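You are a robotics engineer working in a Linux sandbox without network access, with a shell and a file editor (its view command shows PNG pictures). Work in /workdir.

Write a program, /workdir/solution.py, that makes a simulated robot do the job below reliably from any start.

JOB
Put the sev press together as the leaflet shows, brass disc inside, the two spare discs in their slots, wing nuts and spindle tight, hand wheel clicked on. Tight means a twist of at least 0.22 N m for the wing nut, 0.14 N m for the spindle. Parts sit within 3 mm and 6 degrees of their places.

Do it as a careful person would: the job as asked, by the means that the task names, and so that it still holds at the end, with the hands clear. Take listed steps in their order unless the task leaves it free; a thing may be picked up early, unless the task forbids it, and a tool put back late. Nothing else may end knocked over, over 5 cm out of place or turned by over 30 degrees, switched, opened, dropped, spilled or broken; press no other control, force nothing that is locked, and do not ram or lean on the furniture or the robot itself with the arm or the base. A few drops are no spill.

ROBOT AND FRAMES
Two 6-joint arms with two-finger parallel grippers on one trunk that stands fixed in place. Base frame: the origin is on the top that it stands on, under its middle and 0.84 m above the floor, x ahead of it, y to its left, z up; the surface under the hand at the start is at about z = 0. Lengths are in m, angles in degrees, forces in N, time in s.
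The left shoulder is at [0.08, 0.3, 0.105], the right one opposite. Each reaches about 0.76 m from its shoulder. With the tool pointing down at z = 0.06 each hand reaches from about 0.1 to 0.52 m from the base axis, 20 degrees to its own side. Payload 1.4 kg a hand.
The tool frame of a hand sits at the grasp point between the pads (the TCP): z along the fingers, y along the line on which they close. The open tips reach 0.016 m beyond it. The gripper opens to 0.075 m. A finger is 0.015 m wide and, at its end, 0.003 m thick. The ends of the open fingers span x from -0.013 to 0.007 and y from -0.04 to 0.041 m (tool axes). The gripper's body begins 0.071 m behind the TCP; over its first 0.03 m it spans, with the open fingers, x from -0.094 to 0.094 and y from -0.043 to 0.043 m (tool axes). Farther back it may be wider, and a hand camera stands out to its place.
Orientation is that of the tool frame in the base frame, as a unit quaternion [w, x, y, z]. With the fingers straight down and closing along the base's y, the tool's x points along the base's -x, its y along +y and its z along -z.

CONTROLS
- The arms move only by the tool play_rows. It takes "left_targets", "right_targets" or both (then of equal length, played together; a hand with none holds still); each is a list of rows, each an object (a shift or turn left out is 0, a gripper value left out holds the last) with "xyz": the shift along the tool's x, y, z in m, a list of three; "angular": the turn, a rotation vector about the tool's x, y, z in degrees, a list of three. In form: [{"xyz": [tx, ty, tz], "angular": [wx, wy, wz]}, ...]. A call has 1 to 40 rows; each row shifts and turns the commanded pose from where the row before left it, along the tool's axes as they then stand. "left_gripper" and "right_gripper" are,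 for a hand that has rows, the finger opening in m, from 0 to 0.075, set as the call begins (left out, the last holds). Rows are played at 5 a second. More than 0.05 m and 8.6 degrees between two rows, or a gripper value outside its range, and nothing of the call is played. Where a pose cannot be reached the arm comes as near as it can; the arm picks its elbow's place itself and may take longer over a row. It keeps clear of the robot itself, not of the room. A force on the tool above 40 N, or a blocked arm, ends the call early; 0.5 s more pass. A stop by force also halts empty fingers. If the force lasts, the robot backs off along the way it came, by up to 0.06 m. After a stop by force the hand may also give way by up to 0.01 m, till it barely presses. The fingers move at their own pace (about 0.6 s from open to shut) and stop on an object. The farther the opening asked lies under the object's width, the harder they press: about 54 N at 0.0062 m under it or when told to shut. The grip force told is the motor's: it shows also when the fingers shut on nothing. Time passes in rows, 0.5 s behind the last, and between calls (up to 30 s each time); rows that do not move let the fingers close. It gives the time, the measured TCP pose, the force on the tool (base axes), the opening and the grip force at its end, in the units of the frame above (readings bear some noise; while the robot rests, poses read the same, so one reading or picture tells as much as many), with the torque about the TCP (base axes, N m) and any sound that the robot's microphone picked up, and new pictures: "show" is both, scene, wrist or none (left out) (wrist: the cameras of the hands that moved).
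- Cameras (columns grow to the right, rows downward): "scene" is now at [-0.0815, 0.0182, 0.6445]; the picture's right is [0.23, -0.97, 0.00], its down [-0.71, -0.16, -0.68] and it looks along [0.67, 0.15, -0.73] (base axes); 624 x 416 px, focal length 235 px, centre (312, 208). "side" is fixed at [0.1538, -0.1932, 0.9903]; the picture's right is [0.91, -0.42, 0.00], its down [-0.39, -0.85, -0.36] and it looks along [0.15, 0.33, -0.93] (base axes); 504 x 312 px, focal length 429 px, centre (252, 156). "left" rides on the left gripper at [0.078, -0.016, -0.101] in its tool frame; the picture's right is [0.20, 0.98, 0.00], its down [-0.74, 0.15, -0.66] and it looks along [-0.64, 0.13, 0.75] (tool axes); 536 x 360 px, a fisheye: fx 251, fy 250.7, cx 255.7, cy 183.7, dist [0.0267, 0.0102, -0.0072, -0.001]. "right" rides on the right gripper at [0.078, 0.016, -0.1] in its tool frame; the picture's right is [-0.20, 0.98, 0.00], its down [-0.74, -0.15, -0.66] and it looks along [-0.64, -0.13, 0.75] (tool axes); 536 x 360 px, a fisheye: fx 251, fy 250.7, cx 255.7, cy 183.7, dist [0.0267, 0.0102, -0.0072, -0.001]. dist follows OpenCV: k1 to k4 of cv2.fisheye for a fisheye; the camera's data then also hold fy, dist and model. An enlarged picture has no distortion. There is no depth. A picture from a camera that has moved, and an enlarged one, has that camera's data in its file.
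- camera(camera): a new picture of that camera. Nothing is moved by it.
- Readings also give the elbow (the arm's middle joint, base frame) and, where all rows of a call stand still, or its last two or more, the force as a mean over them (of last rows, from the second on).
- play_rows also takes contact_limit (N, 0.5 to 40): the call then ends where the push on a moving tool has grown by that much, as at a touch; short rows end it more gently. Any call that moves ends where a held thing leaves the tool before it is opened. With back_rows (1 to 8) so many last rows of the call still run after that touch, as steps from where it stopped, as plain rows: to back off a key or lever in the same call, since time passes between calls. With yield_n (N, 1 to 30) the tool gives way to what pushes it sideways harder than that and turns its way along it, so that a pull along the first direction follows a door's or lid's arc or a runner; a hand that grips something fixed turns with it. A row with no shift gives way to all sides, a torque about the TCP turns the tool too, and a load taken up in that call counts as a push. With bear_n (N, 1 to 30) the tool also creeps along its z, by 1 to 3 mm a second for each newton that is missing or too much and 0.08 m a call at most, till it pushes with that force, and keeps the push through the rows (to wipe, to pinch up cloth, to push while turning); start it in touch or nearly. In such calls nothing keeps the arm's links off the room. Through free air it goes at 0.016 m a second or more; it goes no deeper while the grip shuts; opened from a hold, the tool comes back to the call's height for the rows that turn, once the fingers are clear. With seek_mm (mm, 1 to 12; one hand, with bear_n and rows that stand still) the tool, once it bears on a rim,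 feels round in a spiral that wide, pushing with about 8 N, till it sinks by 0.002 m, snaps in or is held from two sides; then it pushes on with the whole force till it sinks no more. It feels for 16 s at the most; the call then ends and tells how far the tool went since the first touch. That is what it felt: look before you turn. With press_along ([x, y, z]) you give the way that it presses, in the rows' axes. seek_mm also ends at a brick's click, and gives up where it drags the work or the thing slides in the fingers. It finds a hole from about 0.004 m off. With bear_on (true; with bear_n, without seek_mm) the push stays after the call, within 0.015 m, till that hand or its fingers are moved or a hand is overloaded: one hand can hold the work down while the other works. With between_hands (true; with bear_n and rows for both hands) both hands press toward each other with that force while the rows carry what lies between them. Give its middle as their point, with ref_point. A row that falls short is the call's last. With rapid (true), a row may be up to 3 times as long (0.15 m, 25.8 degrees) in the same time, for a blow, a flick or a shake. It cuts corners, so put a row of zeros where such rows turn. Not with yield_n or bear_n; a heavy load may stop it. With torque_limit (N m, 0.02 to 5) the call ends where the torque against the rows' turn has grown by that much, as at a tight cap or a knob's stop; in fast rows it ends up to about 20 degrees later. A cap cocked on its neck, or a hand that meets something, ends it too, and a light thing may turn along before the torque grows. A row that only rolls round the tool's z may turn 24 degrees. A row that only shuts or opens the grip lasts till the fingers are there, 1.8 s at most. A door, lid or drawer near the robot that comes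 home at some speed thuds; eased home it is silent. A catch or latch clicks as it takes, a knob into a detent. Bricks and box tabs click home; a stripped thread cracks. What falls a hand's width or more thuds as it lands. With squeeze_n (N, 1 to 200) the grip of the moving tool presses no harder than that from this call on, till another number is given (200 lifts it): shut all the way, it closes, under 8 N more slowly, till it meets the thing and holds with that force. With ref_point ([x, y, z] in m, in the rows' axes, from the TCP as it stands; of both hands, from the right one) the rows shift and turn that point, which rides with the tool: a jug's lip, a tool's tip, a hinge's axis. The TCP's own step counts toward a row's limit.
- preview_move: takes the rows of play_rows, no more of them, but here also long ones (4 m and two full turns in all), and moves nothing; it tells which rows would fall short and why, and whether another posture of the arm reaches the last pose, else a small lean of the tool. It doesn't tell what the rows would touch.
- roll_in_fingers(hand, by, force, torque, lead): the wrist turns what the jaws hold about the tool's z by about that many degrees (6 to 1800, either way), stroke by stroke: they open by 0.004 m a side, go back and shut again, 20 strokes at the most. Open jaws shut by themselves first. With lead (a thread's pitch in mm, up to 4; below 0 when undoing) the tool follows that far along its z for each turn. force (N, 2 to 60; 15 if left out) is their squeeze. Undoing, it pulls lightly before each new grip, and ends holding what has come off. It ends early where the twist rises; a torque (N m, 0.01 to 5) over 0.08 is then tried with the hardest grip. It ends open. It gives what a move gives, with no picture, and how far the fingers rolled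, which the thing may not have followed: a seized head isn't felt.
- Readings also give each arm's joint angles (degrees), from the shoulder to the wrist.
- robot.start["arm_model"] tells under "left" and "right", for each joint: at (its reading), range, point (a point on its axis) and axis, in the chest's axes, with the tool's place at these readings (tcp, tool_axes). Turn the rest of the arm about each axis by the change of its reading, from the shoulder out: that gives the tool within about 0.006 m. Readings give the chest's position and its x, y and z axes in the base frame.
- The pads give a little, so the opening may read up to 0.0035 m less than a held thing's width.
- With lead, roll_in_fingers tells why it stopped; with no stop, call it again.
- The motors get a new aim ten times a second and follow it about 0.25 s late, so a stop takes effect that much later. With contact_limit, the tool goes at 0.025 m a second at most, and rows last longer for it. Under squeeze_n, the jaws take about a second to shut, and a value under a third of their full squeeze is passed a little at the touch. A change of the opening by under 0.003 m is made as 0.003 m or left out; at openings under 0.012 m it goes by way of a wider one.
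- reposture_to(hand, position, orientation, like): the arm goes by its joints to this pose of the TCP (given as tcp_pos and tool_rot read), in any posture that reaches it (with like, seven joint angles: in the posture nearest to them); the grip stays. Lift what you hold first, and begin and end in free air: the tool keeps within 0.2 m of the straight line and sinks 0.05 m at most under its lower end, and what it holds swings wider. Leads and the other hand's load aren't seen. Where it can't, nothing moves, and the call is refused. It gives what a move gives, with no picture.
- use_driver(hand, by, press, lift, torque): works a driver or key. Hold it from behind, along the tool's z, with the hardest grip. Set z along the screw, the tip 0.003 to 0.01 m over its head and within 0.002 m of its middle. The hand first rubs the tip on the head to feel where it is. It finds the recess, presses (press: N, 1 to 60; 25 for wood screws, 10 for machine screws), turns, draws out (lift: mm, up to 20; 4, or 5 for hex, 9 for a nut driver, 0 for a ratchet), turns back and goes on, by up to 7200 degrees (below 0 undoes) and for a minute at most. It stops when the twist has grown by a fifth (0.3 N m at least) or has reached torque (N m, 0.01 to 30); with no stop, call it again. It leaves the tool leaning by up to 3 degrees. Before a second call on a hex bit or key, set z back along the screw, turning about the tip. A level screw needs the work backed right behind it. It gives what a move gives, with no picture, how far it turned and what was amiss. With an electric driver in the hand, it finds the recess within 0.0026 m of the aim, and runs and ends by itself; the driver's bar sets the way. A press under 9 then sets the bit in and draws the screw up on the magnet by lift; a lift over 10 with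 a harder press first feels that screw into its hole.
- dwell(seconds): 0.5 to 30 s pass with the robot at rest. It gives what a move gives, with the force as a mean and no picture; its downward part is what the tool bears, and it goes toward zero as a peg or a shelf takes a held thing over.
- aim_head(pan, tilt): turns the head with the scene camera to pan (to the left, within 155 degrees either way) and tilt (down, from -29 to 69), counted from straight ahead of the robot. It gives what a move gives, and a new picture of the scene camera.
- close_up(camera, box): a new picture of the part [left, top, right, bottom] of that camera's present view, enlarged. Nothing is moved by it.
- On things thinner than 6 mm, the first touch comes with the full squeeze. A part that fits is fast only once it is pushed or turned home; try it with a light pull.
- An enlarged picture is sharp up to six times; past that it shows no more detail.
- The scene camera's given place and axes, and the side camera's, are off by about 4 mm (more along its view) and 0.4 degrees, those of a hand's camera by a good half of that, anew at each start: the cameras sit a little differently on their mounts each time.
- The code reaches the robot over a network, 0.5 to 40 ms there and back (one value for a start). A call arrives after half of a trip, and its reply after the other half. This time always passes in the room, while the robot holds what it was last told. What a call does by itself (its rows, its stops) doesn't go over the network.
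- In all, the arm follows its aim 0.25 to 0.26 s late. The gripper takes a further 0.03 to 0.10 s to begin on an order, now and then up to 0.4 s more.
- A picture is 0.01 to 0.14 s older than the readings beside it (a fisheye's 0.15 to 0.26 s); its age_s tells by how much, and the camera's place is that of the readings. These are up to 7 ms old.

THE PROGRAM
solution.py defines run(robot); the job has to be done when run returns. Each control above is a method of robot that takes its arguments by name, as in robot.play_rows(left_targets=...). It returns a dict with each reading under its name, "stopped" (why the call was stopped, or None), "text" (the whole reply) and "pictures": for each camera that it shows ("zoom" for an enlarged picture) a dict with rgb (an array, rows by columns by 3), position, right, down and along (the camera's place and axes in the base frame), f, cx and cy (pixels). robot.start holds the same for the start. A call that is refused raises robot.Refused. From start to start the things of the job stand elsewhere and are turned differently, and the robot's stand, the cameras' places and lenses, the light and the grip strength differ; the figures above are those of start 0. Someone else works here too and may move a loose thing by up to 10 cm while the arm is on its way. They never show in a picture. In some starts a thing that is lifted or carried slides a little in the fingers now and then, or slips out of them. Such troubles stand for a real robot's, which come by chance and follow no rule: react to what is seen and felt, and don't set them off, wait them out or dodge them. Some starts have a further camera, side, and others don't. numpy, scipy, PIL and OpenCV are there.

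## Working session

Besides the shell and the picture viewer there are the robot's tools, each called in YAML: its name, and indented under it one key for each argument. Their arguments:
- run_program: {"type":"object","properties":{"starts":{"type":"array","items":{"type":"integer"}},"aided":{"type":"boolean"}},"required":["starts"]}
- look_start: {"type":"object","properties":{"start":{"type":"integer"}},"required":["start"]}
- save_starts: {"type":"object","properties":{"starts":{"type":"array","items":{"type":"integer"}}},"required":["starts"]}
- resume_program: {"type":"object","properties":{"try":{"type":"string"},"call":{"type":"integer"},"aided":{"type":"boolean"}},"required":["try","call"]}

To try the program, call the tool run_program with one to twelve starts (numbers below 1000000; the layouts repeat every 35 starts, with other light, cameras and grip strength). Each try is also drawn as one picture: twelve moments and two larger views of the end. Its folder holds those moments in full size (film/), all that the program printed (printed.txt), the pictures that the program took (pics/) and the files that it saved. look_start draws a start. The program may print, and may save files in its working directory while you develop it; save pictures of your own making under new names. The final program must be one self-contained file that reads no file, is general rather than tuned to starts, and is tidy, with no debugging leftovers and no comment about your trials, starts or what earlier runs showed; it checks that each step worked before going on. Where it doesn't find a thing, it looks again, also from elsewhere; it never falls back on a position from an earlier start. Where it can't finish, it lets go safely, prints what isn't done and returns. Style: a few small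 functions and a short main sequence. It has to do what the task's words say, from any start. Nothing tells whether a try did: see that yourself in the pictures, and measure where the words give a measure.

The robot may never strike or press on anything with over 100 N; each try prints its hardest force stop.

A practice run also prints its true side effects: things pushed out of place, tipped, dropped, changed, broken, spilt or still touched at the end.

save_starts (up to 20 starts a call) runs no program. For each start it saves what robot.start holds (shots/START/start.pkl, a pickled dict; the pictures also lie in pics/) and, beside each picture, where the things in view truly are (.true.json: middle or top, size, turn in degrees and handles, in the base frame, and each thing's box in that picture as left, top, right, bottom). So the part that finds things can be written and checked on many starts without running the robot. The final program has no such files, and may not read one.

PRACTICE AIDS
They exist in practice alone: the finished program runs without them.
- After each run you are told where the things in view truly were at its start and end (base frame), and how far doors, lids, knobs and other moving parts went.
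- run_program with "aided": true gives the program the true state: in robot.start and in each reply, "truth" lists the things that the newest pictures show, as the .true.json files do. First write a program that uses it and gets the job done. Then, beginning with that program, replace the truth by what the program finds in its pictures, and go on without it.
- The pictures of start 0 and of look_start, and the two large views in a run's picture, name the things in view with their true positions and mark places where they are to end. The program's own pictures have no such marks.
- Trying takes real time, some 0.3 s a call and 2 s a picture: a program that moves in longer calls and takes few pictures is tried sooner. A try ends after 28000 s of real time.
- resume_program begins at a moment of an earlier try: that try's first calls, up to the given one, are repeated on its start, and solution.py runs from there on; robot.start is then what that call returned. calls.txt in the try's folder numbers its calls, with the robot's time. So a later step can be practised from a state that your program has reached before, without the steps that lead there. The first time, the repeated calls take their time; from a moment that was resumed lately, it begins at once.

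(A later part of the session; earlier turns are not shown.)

```bash
cd /workdir && ls && wc -l core.py hand.py skills.py
```

```text
__pycache__
ba.py
build.py
col.py
core.py
dbg.py
dev.py
drops.py
fall.py
fing.py
fit.py
geo.py
hand.py
kin.py
mont.py
off.py
old
pics
plan.py
runs
shots
showlog.py
skills.py
solution.py
start0
t1.py
t10.py
t11.py
t12.py
t13.py
t14.py
t15.py
t16.py
t17.py
t18.py
t19.py
t2.py
t20.py
t21.py
t22.py
t23.py
t24.py
t25.py
t26.py
t27.py
t28.py
t29.py
t3.py
t30.py
t31.py
t32.py
t33.py
t34.py
t35.py
t36.py
t37.py
t38.py
t4.py
t40.py
t41.py
t42.py
t43.py
t44.py
t5.py
t6.py
t7.py
t8.py
t9.py
tmp
vis.py
  545 core.py
  323 hand.py
  538 skills.py
 1406 total
```

```bash
cd /workdir && cat core.py
```

```text
"""Puts the sev press together with the left arm, guided by its hand camera.

Lengths are in mm and angles in degrees. Every part has a model of its edges.
One Kalman filter fits these models to the pictures; it tracks the parts
together with the errors of the joint readings and of the camera's mount.
"""
from contextlib import suppress
from copy import deepcopy
from itertools import product

import cv2
import numpy as np
from numpy.linalg import inv, norm
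from scipy.spatial import ConvexHull


class Trouble(Exception):
    """A step did not work."""


class Slip(Trouble):
    """The fingers have lost their part."""


# ---------------------------------------------------------------- geometry

def frame(xyz=(0, 0, 0), turn=(0, 0, 0)):
    pose = np.eye(4)
    pose[:3, :3] = cv2.Rodrigues(np.radians(np.array(turn, float)))[0]
    pose[:3, 3] = xyz
    return pose


def turn_of(pose):
    rot = pose[:3, :3]
    axis = np.array([rot[2, 1] - rot[1, 2], rot[0, 2] - rot[2, 0], rot[1, 0] - rot[0, 1]])
    return np.degrees(np.arctan2(norm(axis), np.trace(rot) - 1)) * axis / (norm(axis) + 1e-15)


def yaw_of(pose):
    return np.degrees(np.arctan2(pose[1, 0], pose[0, 0]))


def spin(yaw):
    return frame(turn=(0, 0, yaw))


def raised(pose, height):
    return frame((0, 0, height)) @ pose


def apply(pose, points):
    return np.asarray(points) @ pose[:3, :3].T + pose[:3, 3]


def adjoint(pose):
    """Maps a small motion in a pose's own axes to a motion of the room."""
    rot = pose[:3, :3]
    return np.block([[rot, np.radians(np.cross(pose[:3, 3], rot.T).T)], [np.zeros((3, 3)), rot]])


def apart(a, b):
    return norm((a - b)[:3, 3]) + 2 * norm(turn_of(inv(a) @ b))


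def between(start, goal, step, angle=8.0):
    """Evenly spaced poses after start, up to goal."""
    shift, turn = goal[:3, 3] - start[:3, 3], turn_of(inv(start) @ goal)
    count = int(max(1, np.ceil(norm(shift) / step), np.ceil(norm(turn) / angle)))
    return [frame(shift * k / count) @ start @ frame(turn=turn * k / count) for k in range(1, count + 1)]


def circle(radius, x=0, y=0, corners=32):
    angles = np.arange(corners) * 2 * np.pi / corners
    return np.c_[x + radius * np.cos(angles), y + radius * np.sin(angles)]


def rect(x0, x1, y0, y1):
    return np.array([[x1, y1], [x0, y1], [x0, y0], [x1, y0]], float)


def at_height(outline, z):
    return np.c_[outline, np.full(len(outline), z)]


def planes_of(points):
    return np.unique(ConvexHull(points).equations.round(6), axis=0)


class Solid:
    """A convex prism with holes. Edges: t top, b bottom, s sides, h rims of holes."""

    def __init__(self, outline, z0, z1, holes=(), top=None, pose=np.eye(4), edges='tbsh'):
        self.low = apply(pose, at_height(outline, z0))
        self.high = apply(pose, at_height(outline if top is None else top, z1))
        self.corners = np.r_[self.low, self.high]
        self.centre = self.corners.mean(0)
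        self.radius = norm(self.corners - self.centre, axis=1).max()
        self.planes = planes_of(self.corners)
        taper = 1 if top is None else norm(outline) / norm(top)
        self.holes = [planes_of(apply(pose, np.r_[at_height(h * taper, z0 - 1), at_height(h, z1 + 1)])) for h in holes]
        rims = [apply(pose, at_height(h, z1)) for h in holes]
        self.loops = [self.high] * ('t' in edges) + [self.low] * ('b' in edges) + rims * ('h' in edges)
        self.sides = 's' in edges

    def segments(self, eye):
        found = [np.stack([loop, np.roll(loop, -1, 0)], 1) for loop in self.loops]
        normal = np.cross(np.roll(self.low, -1, 0) - self.low, self.high - self.low)
        normal /= norm(normal, axis=1)[:, None]
        facing = ((eye - self.low) * normal).sum(1) > 0
        shown = (facing != np.roll(facing, 1)) | ((normal * np.roll(normal, 1, 0)).sum(1) < 0.5)
        return np.concatenate(found + [np.stack([self.low, self.high], 1)[shown & self.sides]])

    def hides(self, points, eye):
        length = norm(eye - points, axis=1)
        ray = (eye - points) / length[:, None]
        near = norm(np.cross(ray, self.centre - eye), axis=1) < self.radius

        def crossing(planes):
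            slope = ray[near] @ planes[:, :3].T
            slope[np.abs(slope) < 1e-9] = 1e-9
            t = -(points[near] @ planes[:, :3].T + planes[:, 3]) / slope
            return np.where(slope < 0, t, 0).max(1).clip(0), np.minimum(np.where(slope > 0, t, 1e9).min(1), length[near])

        enter, leave = crossing(self.planes)
        depth = leave - enter
        for a, b in map(crossing, self.holes):
            depth = depth - (np.minimum(leave, b) - np.maximum(enter, a)).clip(0)
        near[near] = depth > 0.3
        return near


class Wire:
    """A line of edges that hides nothing."""

    def __init__(self, points):
        self.corners = np.array(points, float)

    def segments(self, eye):
        return np.stack([self.corners[:-1], self.corners[1:]], 1)

    def hides(self, points, eye):
        return np.zeros(len(points), bool)


# ------------------------------------------------------- shapes of the kit

def tube(radius, z0, z1, bore=0, y=0, corners=32, **options):
    return Solid(circle(radius, 0, y, corners), z0, z1, [circle(bore, 0, y)] if bore else [], **options)


def lozenge(half_width, half_end):
    points = np.concatenate([circle(12, s * (half_width - 12), 0, 24) for s in (1, -1)]
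                            + [circle(5, s * (half_end - 5), t * 71, 16) for s in (1, -1) for t in (1, -1)])
    return points[ConvexHull(points).vertices]


def gripper_shape(width):
    cuts = [(14.5, -5, 2.5), (-1, -18, 5), (-13, -29, 7.2), (-48, -58, 22), (-62, -75, 28)]
    solids = [Solid(rect(-94, 6, -43, 43), -92, -68, edges=''), Solid(circle(31, -44, 0, 12), -200, -92, edges='')]
    for side in (1, -1):
        layers = [rect(far, 7.3, *sorted([side * width / 2, side * (width / 2 + thick)])) for _, far, thick in cuts]
        solids += [Solid(layers[k + 1], cuts[k + 1][0], cuts[k][0], top=layers[k], edges='') for k in range(4)]
        solids.append(Solid(rect(-94, 22, *sorted([side * width / 2, side * (width / 2 + 28)])), -72, -62, edges=''))
    return solids


def finger_outline(width):
    line = np.array([(-46.13, 1.93, -31.82), (-18.29, 0, -0.87), (-4.72, 0, 15.03), (6.95, -0.28, 14.19),
                     (6.99, 2.52, 14.1), (7.35, 7.11, -12.99), (7.1, 20.78, -45.02)])
    return [Wire((line + (0, width / 2, 0)) * (1, side, 1)) for side in (1, -1)]


POST_Y = 62
UPRIGHT = frame(turn=(90, 0, 0))
WING = np.array([(6, 1.1), (10.8, 2.6), (17.2, 11.3), (17.2, 16.1), (16.1, 19.8), (9.7, 19.8), (6, 10.8)])
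SHAPES = {
    'mat': [Solid(rect(-165, 154.4, -109.8, 337.2), 0, 6.3, edges='t')],
    'base': [Solid(rect(-65.2, 49.2, -84.8, 84.8), 10.4, 20.1, edges='tb'), tube(33.75, 22, 24, 31.75, edges='tbh')]
    + [tube(5.47, 22, 154.1, y=y, edges='ts') for y in (POST_Y, -POST_Y)]
    + [tube(2.93, 154.1, 175.6, y=y, edges='ts') for y in (POST_Y, -POST_Y)]
    + [Solid(rect(-54.1, -43.9, y - 26.2, y + 26.2), 22, 34.8, [rect(-51.9, -46.1, y - 24.2, y + 24.2)])
       for y in (32, -32)],
    'bowl': [Solid(circle(30.1), 2.2, 26.3, [circle(35.2)], top=circle(36.05), edges='tbs'), tube(28.85, 0, 3.1, edges='t')],
    'disc': [tube(25.5, -1.5, 1.5, pose=raised(UPRIGHT, 25.5))],
    'spacer': [tube(9.88, 0.9, 50, 6.15)],
    'cradle': [Solid(lozenge(31.1, 14.2), 0.2, 5.6, [circle(20.1), circle(6.3, 0, POST_Y), circle(6.3, 0, -POST_Y)]),
               tube(29.76, 5.6, 18.5, 26.4)],
    'brass disc': [tube(25.42, 0, 3)],
    'ring': [tube(25.5, 0.7, 3.9, 21.4)],
    'barrel': [tube(25.48, 0, 69, 22.2)],
    'piston': [tube(20.95, 1.2, 14.1), tube(7.02, 14.1, 53.9)],
    'bridge': [Solid(lozenge(27.85, 13.9), 0, 7.5, [circle(3.8, 0, POST_Y), circle(3.8, 0, -POST_Y)]),
               tube(12.65, 7.5, 17.5, 6.7)],
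    'nut': [tube(7.28, 0, 10.8, 3.7)] + [Solid(WING, -1.6, 1.6, pose=spin(a) @ UPRIGHT) for a in (0, 180)],
    'spindle': [tube(6, 0, 29.3, edges=''), tube(13.84, 29.3, 47.3, corners=12), tube(4.9, 47.3, 59.5)],
    'wheel': [Solid(circle(1, corners=48) * (22.5 + 1.1 * np.cos(np.arange(48) * np.pi / 3))[:, None], 9.5, 21.2,
                    edges='ts'), tube(10, 0, 9.5, edges='')],
}


# ---------------------------------------------------------------- pictures

class Picture:
    def __init__(self, data):
        self.data, self.focal = data, data['f']
        rgb = data['rgb'].astype(np.float32)
        self.image = cv2.GaussianBlur(rgb * (100 / rgb.mean()), (0, 0), 0.7)
        self.size = np.array(rgb.shape[1::-1])
        u, _, vt = np.linalg.svd(np.array([data['right'], data['down'], data['along']]).T)
        self.pose = frame(np.array(data['position']) * 1000)
        self.pose[:3, :3] = u @ vt
        soft = cv2.GaussianBlur(self.image, (0, 0), 1.2)
        slope = (cv2.Sobel(soft, -1, 1, 0) + 1j * cv2.Sobel(soft, -1, 0, 1)) / 8
        self.grain = np.pad((slope ** 2).sum(2) / ((np.abs(slope) ** 2).sum(2) + 10), 1)

    def project(self, points):
        """Pixels of points that are given in the camera's axes."""
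        data, flat, depth = self.data, points[..., :2], points[..., 2]
        if data.get('model') == 'fisheye':
            radius = norm(flat, axis=-1) + 1e-9
            angle = np.arctan2(radius, depth)
            scale = angle * np.polyval([*data['dist'][::-1], 1], angle ** 2) / radius
        else:
            scale = 1 / np.maximum(depth, 1)
        return flat * scale[..., None] * (self.focal, data.get('fy', self.focal)) + (data['cx'], data['cy'])

    def rays(self):
        """The direction of each pixel of a fisheye picture."""
        flat = (np.dstack(np.meshgrid(*map(np.arange, self.size))) + 0.5 - (self.data['cx'], self.data['cy'])) / self.focal
        radius, angles = norm(flat, axis=2, keepdims=True) + 1e-9, np.linspace(0, 1.5, 99)
        angle = np.interp(radius, angles * np.polyval([*self.data['dist'][::-1], 1], angles ** 2), angles)
        return np.dstack([flat * np.sin(angle) / radius, np.cos(angle)])

    def shows(self, points):
        pixels = self.project(points)
        inside = ((pixels > 4) & (pixels < self.size - 5)).all(-1)
        return inside & (points[..., 2] > 0.5 * norm(points, axis=-1))

    def normals(self, points, tangents):
        along = self.project(points + 0.1 * tangents) - self.project(points)
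        return np.c_[-along[:, 1], along[:, 0]] / (norm(along, axis=1)[:, None] + 1e-12)

    def nearest_edges(self, pixels, normals, reach):
        """How far along each normal an edge lies, and how clear that edge is (0 to 1)."""
        steps = np.arange(-int(2 * reach) - 3, int(2 * reach) + 4)
        line = pixels[:, None] + steps[:, None] * normals[:, None] - 0.5
        aside = normals[:, None, ::-1] * (-1.5, 1.5)
        profile = sum(cv2.remap(self.image, (line + k * aside).astype(np.float32), None, cv2.INTER_LINEAR,
                                borderMode=cv2.BORDER_REPLICATE) for k in (-1, 0, 1)) / 3
        slope = norm(profile[:, 2:] - profile[:, :-2], axis=2) / 2
        a, b, c, steps = slope[:, :-2], slope[:, 1:-1], slope[:, 2:], steps[2:-2]
        merit = np.where((b >= a) & (b > c), np.sqrt(b), 0) * np.exp(-0.5 * (steps / reach) ** 2)
        best = np.arange(len(pixels)), merit.argmax(1)
        a, b, c = a[best], b[best], c[best]
        offset = steps[best[1]] + np.clip(0.5 * (a - c) / np.minimum(a - 2 * b + c, -1e-6), -0.5, 0.5)
        return offset, np.clip((b - 2) / 8, 0, 1) * (merit[best] > 0)

    def agreement(self, placings, normals):
        """For each placing of a model's edge points: how well the picture's edges run with them."""
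        pixels = (self.project(placings) + 1).clip(0, self.size + 1).astype(int)
        return (self.grain[pixels[..., 1], pixels[..., 0]] * (normals @ (1, -1j)) ** 2).real.mean(-1)


def edge_points(picture, shape, pose, gap=4):
    """Points and tangents, in the shape's axes, of its edges as seen with it at pose in the camera's axes."""
    ends = np.concatenate([solid.segments(inv(pose)[:3, 3]) for solid in shape])
    run = ends[:, 1] - ends[:, 0]
    length = norm(run, axis=1)
    share = length * picture.focal / norm(apply(pose, ends.mean(1)), axis=1) / gap
    total = np.r_[0, np.cumsum(share)]
    marks = np.arange(0.5, total[-1])
    k = np.searchsorted(total, marks) - 1
    points = ends[k, 0] + ((marks - total[k]) / share[k])[:, None] * run[k]
    shown = picture.shows(apply(pose, points))
    return points[shown], (run[k] / length[k, None])[shown]


def unhidden(points, bodies):
    """Which points (camera's axes) none of the bodies hides."""
    free = np.ones(len(points), bool)
    for shape, pose in bodies:
        local, eye = apply(inv(pose), points), inv(pose)[:3, 3]
        for solid in shape:
            free &= ~solid.hides(local, eye)
    return free


# --------------------------------------------------------------------- arm

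JOINT_STIFFNESS = np.radians([80, 80, 80, 10, 10, 10]) * 1000


class Kinematics:
    def __init__(self, start):
        model, joints = start['arm_model']['left'], [0, 1, 3, 4, 5, 6]
        chest = np.array(start['chest position'])
        self.home, self.range = np.array(model['at'])[joints], np.array(model['range'])[joints]
        self.points = (np.array(model['point'])[joints] + chest) * 1000
        self.axes = np.array([axis / norm(axis) for axis in np.array(model['axis'])[joints]])
        u, _, vt = np.linalg.svd(np.array(model['tool_axes']).T)
        self.tool = frame((np.array(model['tcp']) + chest) * 1000)
        self.tool[:3, :3] = u @ vt

    def forward(self, angles):
        """The tool's pose, the room motion per degree of each joint, and the joints' places."""
        pose, points, axes = np.eye(4), [], []
        for point, axis, angle in zip(self.points, self.axes, angles - self.home):
            points.append(apply(pose, point))
            axes.append(pose[:3, :3] @ axis)
            joint = frame(turn=axis * angle)
            joint[:3, 3] = point - joint[:3, :3] @ point
            pose = pose @ joint
        return pose @ self.tool, np.c_[np.radians(np.cross(points, axes)), axes].T, np.array(points)

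    def motors(self, angles):
        """The middles of the elbow and of the two motors that stand out at the wrist."""
        _, motions, points = self.forward(angles)
        return np.array([points[2], points[3], points[4] + 40 * motions[3:, 4]])

    def pressing(self, angles, point, force):
        """The aim at which the soft arm, stopped at these angles, presses straight down on a point."""
        motions = self.forward(angles)[1]
        lever = np.degrees(motions[2]) + np.cross(motions[3:].T, point)[:, 2]
        return self.forward(angles - force * lever / JOINT_STIFFNESS)[0]

    def inverse(self, goal, angles=None):
        """Joint angles for a pose, or None."""
        angles = self.home if angles is None else angles
        for _ in range(40):
            pose, motions, _ = self.forward(angles)
            miss = inv(pose) @ goal
            miss = np.r_[miss[:3, 3], turn_of(miss)]
            if np.abs(miss).max() < 1e-3:
                return angles
            step = np.linalg.lstsq(inv(adjoint(pose)) @ motions, miss, rcond=1e-4)[0]
            angles = angles + step * min(1, 20 / np.abs(step).max())
        return None


def read_pose(reply):
    w, *axis = reply['left_tool_rot']
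    turn = np.degrees(2 * np.arctan2(norm(axis), w)) * np.array(axis) / norm(axis)
    return frame(np.array(reply['left_tcp_pos']) * 1000, turn)


# ------------------------------------------------------------------- scene

class Scene:
    """Poses of everything, each in the axes of its parent, with their joint uncertainty."""

    def __init__(self, kinematics, names):
        self.kinematics = kinematics
        self.slots = {name: slice(6 * k, 6 * k + 6) for k, name in enumerate(['joints', 'tool', 'camera', 'fingers', *names])}
        self.cov = 1e-4 * np.eye(6 * len(self.slots))
        self.shape, self.parent, self.local, self.wall = {}, {}, {}, None
        self.angles, self.offsets = kinematics.home, np.zeros(6)
        self.doubt('joints', (0.7, 1, 1.5, 2.5, 2.5, 2.5))
        self.put('tool', 'joints', np.eye(4), (0.3,) * 6)
        self.put('fingers', 'tool', np.eye(4), (0.01,) * 6)

    def doubt(self, name, sigma, axes=np.eye(4)):
        """Adds to the uncertainty of one entry, along axes that ride with it."""
        spread = adjoint(axes) * sigma
        self.cov[self.slots[name], self.slots[name]] += spread @ spread.T

    def put(self, name, parent, local, sigma, axes=np.eye(4)):
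        self.parent[name], self.local[name] = parent, local
        self.cov[self.slots[name]], self.cov[:, self.slots[name]] = 0, 0
        self.doubt(name, sigma, axes)

    def chain(self, name):
        """A pose in the room, and how it moves with each entry of the state."""
        if name in (None, 'joints'):
            pose, moves = np.eye(4), np.zeros((6, len(self.cov)))
            if name:
                pose, moves[:, :6], _ = self.kinematics.forward(self.angles + self.offsets)
            return pose, moves
        pose, moves = self.chain(self.parent[name])
        pose = pose @ self.local[name]
        moves[:, self.slots[name]] = adjoint(pose)
        return pose, moves

    def pose(self, name):
        return self.chain(name)[0]

    def shift(self, step):
        self.offsets = self.offsets + step[:6]
        for name in self.local:
            self.local[name] = self.local[name] @ frame(*step[self.slots[name]].reshape(2, 3))

    def visible_edges(self, picture, names, gap=4):
        """Per body: the points and tangents of the edges that should show."""
        view = inv(self.pose('camera'))
        poses = {name: view @ self.pose(name) for name in self.shape}
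        found = {name: edge_points(picture, self.shape[name], poses[name], gap) for name in names}
        points = np.concatenate([apply(poses[name], found[name][0]) for name in names])
        free = unhidden(points, [(self.shape[name], poses[name]) for name in self.shape])
        free = np.split(free, np.cumsum([len(found[name][0]) for name in names]))
        return {name: (found[name][0][ok], found[name][1][ok]) for name, ok in zip(names, free) if ok.sum() > 5}

    def measure(self, picture, edges, reach):
        """Per body: the misses of its edge points, their clarity, spread and dependence on the state."""
        camera, camera_moves = self.chain('camera')
        for name, (points, tangents) in edges.items():
            pose, moves = self.chain(name)
            relative = inv(camera) @ pose
            seen = apply(relative, points)
            pixels, normals = picture.project(seen), picture.normals(seen, tangents @ relative[:3, :3].T)
            miss, clear = picture.nearest_edges(pixels, normals, reach)
            slope = np.stack([((picture.project(seen + e) - pixels) * normals).sum(1) for e in np.eye(3) / 100], 1) * 100
            rows = np.c_[slope, np.radians(np.cross(seen, slope))]
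            spread = np.hypot(0.6, 0.15 * norm(slope, axis=1))
            yield name, miss, clear, spread, rows @ adjoint(inv(camera)) @ (moves - camera_moves)

    def update(self, pictures, names, reaches):
        """Fits the bodies' edges to pictures from one viewpoint, the enlarged ones in the last four rounds.

        Returns how well each body fits (0 to 1).
        """
        prior, total, edges = inv(self.cov), np.zeros(len(self.cov)), []
        for left, reach in enumerate(reaches, -len(reaches)):
            if left % 4 == 0 or not edges:
                edges = [self.visible_edges(picture, names) for picture in (pictures if left >= -4 else pictures[:1])]
            found = [(*body, reach * np.sqrt(picture.focal / 250)) for picture, seen in zip(pictures, edges)
                     for body in self.measure(picture, seen, reach * np.sqrt(picture.focal / 250))]
            if not found:
                return {}
            owner, width = (np.concatenate([[body[k]] * len(body[1]) for body in found]) for k in (0, 5))
            miss, clear, spread, rows = (np.concatenate([body[k] for body in found]) for k in (1, 2, 3, 4))
            step = np.zeros(len(total))
            for narrow in (1, 0.6, 0.4, 0.4):
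                weight = clear / (1 + ((miss - rows @ step) / (narrow * width)) ** 2) ** 2 / (6 * spread ** 2)
                information = (rows.T * weight) @ rows + prior
                step = np.linalg.solve(information, (rows.T * weight) @ miss - prior @ total)
            self.shift(step)
            total += step
        self.cov = inv(information)
        self.cov = (self.cov + self.cov.T) / 2
        fits = clear * np.exp(-0.5 * ((miss - rows @ step) / (1.3 * spread)) ** 2)
        return {str(name): fits[owner == name].mean() for name in set(owner)}

    def hunt(self, picture, name, axes):
        """Looks for a held part that has slid along x and z or swung about y of the axes of its grip."""
        pose = inv(self.pose('camera')) @ self.pose(name) @ axes
        shifts, swings = np.mgrid[-9:9:25j, :1, -9:9:25j].reshape(3, -1).T, np.linspace(-18, 18, 25)
        for points, tangents in self.visible_edges(picture, [name]).values():
            points = apply(inv(axes), points)
            normals = picture.normals(apply(pose, points), tangents @ (pose @ inv(axes))[:3, :3].T)
            scores = np.array([picture.agreement(apply(pose @ frame(turn=(0, swing, 0)), points)
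                                                 + (shifts @ pose[:3, :3].T)[:, None], normals) for swing in swings])
            scores -= 0.005 * (norm(shifts, axis=1) + np.abs(swings)[:, None] / 2)
            i, j = np.unravel_index(scores.argmax(), scores.shape)
            if scores[i, j] > max(scores[12, len(shifts) // 2] + 0.2, 0.4):
                moved = axes @ frame(shifts[j], (0, swings[i], 0)) @ inv(axes)
                self.put(name, 'tool', self.local[name] @ moved, (1.5, 0.3, 1.5, 1, 3, 1), axes)

    def aim_camera(self, picture, names, span):
        """Finds the camera's direction roughly, within span degrees."""
        camera, moves = self.chain('camera')
        edges = [(inv(camera) @ self.pose(name), *seen) for name, seen in self.visible_edges(picture, names, 8).items()]
        points = np.concatenate([apply(pose, points) for pose, points, _ in edges])
        normals = picture.normals(points, np.concatenate([tangents @ pose[:3, :3].T for pose, _, tangents in edges]))
        steps = np.arange(-span, span + 0.1, 0.7)
        turns = np.stack(np.meshgrid(steps, steps, steps[::2]), -1).reshape(-1, 3)
        scores = [picture.agreement(points - np.cross(np.radians(some)[:, None], points), normals)
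                  for some in np.array_split(turns, 20)]
        rows = camera[:3, :3].T @ moves[3:]
        gain = self.cov @ rows.T @ inv(rows @ self.cov @ rows.T + 0.5 * np.eye(3))
        self.shift(gain @ turns[np.concatenate(scores).argmax()])


def own_edges(picture, shape, seen):
    """Points (camera's axes) and normals of the edges that a shape alone would show."""
    points, tangents = edge_points(picture, shape, seen, 3)
    free = unhidden(apply(seen, points), [(shape, seen)])
    points = apply(seen, points[free])
    return points, picture.normals(points, tangents[free] @ seen[:3, :3].T)


def search(picture, camera, shape, centre, span, yaws, step=2.0):
    """The best fit of an upright shape, as (score, pose), for each yaw and each tile within span of a pose."""
    count = np.ceil(span / step / 20 - 0.5)
    tiles, grid = np.arange(-count, count + 1) * 20 * step, np.mgrid[-10:11, -10:11, :1].reshape(3, -1).T * step
    for x, y, yaw in product(tiles, tiles, yaws):
        pose = frame((x, y, 0)) @ centre @ spin(yaw)
        points, normals = own_edges(picture, shape, inv(camera) @ pose)
        if len(points) > 12:
            skip = 1 + len(points) // 150
            scores = picture.agreement(points[::skip] + (grid @ camera[:3, :3])[:, None], normals[::skip])
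            yield scores.max(), frame(grid[scores.argmax()]) @ pose


def best_of(found, count):
    """The poses of the best fits that differ clearly from each other."""
    poses = []
    for _, pose in sorted(found, key=lambda fit: -fit[0]):
        if len(poses) < count and all(apart(pose, other) > 36 for other in poses):
            poses.append(pose)
    return poses


class Changes:
    """What is new in a picture of the hand camera. Each picture comes with its camera's pose over the mat."""

    def __init__(self, picture, camera, earlier, earlier_camera, fingers):
        self.picture, self.camera, rays = picture, camera, picture.rays()
        self.rays = rays @ camera[:3, :3].T
        pixels = earlier.project(apply(inv(earlier_camera), self.on_level(self.rays, 15))) - 0.5
        old = cv2.remap(earlier.image, pixels.astype(np.float32), None, cv2.INTER_LINEAR)
        old, new = (light - 0.8 * light.mean(2, keepdims=True) for light in np.log([old + 15, picture.image + 15]))
        excess = norm(np.maximum(cv2.erode(old, None) - new, new - cv2.dilate(old, None)).clip(0), axis=2)
        hidden = ~unhidden(500 * rays.reshape(-1, 3), [fingers]).reshape(excess.shape)
        hidden |= ((pixels < 2) | (pixels > picture.size - 3)).any(2) | (rays[..., 2] < 0.5)
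        self.gain = ((excess - 0.12) / 0.15).clip(-0.4, 1) * (1 - cv2.dilate(np.float32(hidden), None, iterations=8))
        self.grain = picture.grain[1:-1, 1:-1] * cv2.dilate(np.float32(self.gain > 0), None, iterations=4)

    def on_level(self, rays, height):
        return self.camera[:3, 3] + rays * (self.camera[2, 3] - height) / np.maximum(-rays[..., 2:], 0.1)

    def spots(self, near, count):
        """The directions of the largest changed patches, of those near a point rather than far ones."""
        weight = cv2.GaussianBlur(self.gain.clip(0), (0, 0), 12)
        ground = self.on_level(self.rays, 15)
        for _ in range(count):
            peak = np.unravel_index((weight * np.exp(-norm(ground - near, axis=2) / 120)).argmax(), weight.shape)
            if weight[peak] > 0.02:
                yield self.rays[peak]
            weight = weight * (norm(ground - ground[peak], axis=2) > 40)

    def match(self, shape, surface, pose):
        """Shifts a shape to where it best covers the change and follows its edges. Returns (score, pose)."""
        picture, seen = self.picture, inv(self.camera) @ pose
        points, normals = own_edges(picture, shape, seen)
        shifts = np.mgrid[-20:21:2, -20:21:2, :1].reshape(3, -1).T
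        middle = apply(seen, surface.mean(0))
        moves = picture.project(middle + shifts @ self.camera[:3, :3]) - picture.project(middle)
        cells = np.unique(picture.project(apply(seen, surface)) // 4, axis=0) * 4 + 2

        def read(image, pixels):
            pixels = (pixels + moves[:, None]).clip(0, picture.size - 1).astype(int)
            return image[pixels[..., 1], pixels[..., 0]]

        scores = read(self.gain, cells).sum(1) + 1.5 * (read(self.grain, picture.project(points)) @ (normals @ (1, -1j)) ** 2).real
        return scores.max(), frame(shifts[scores.argmax()]) @ pose
```

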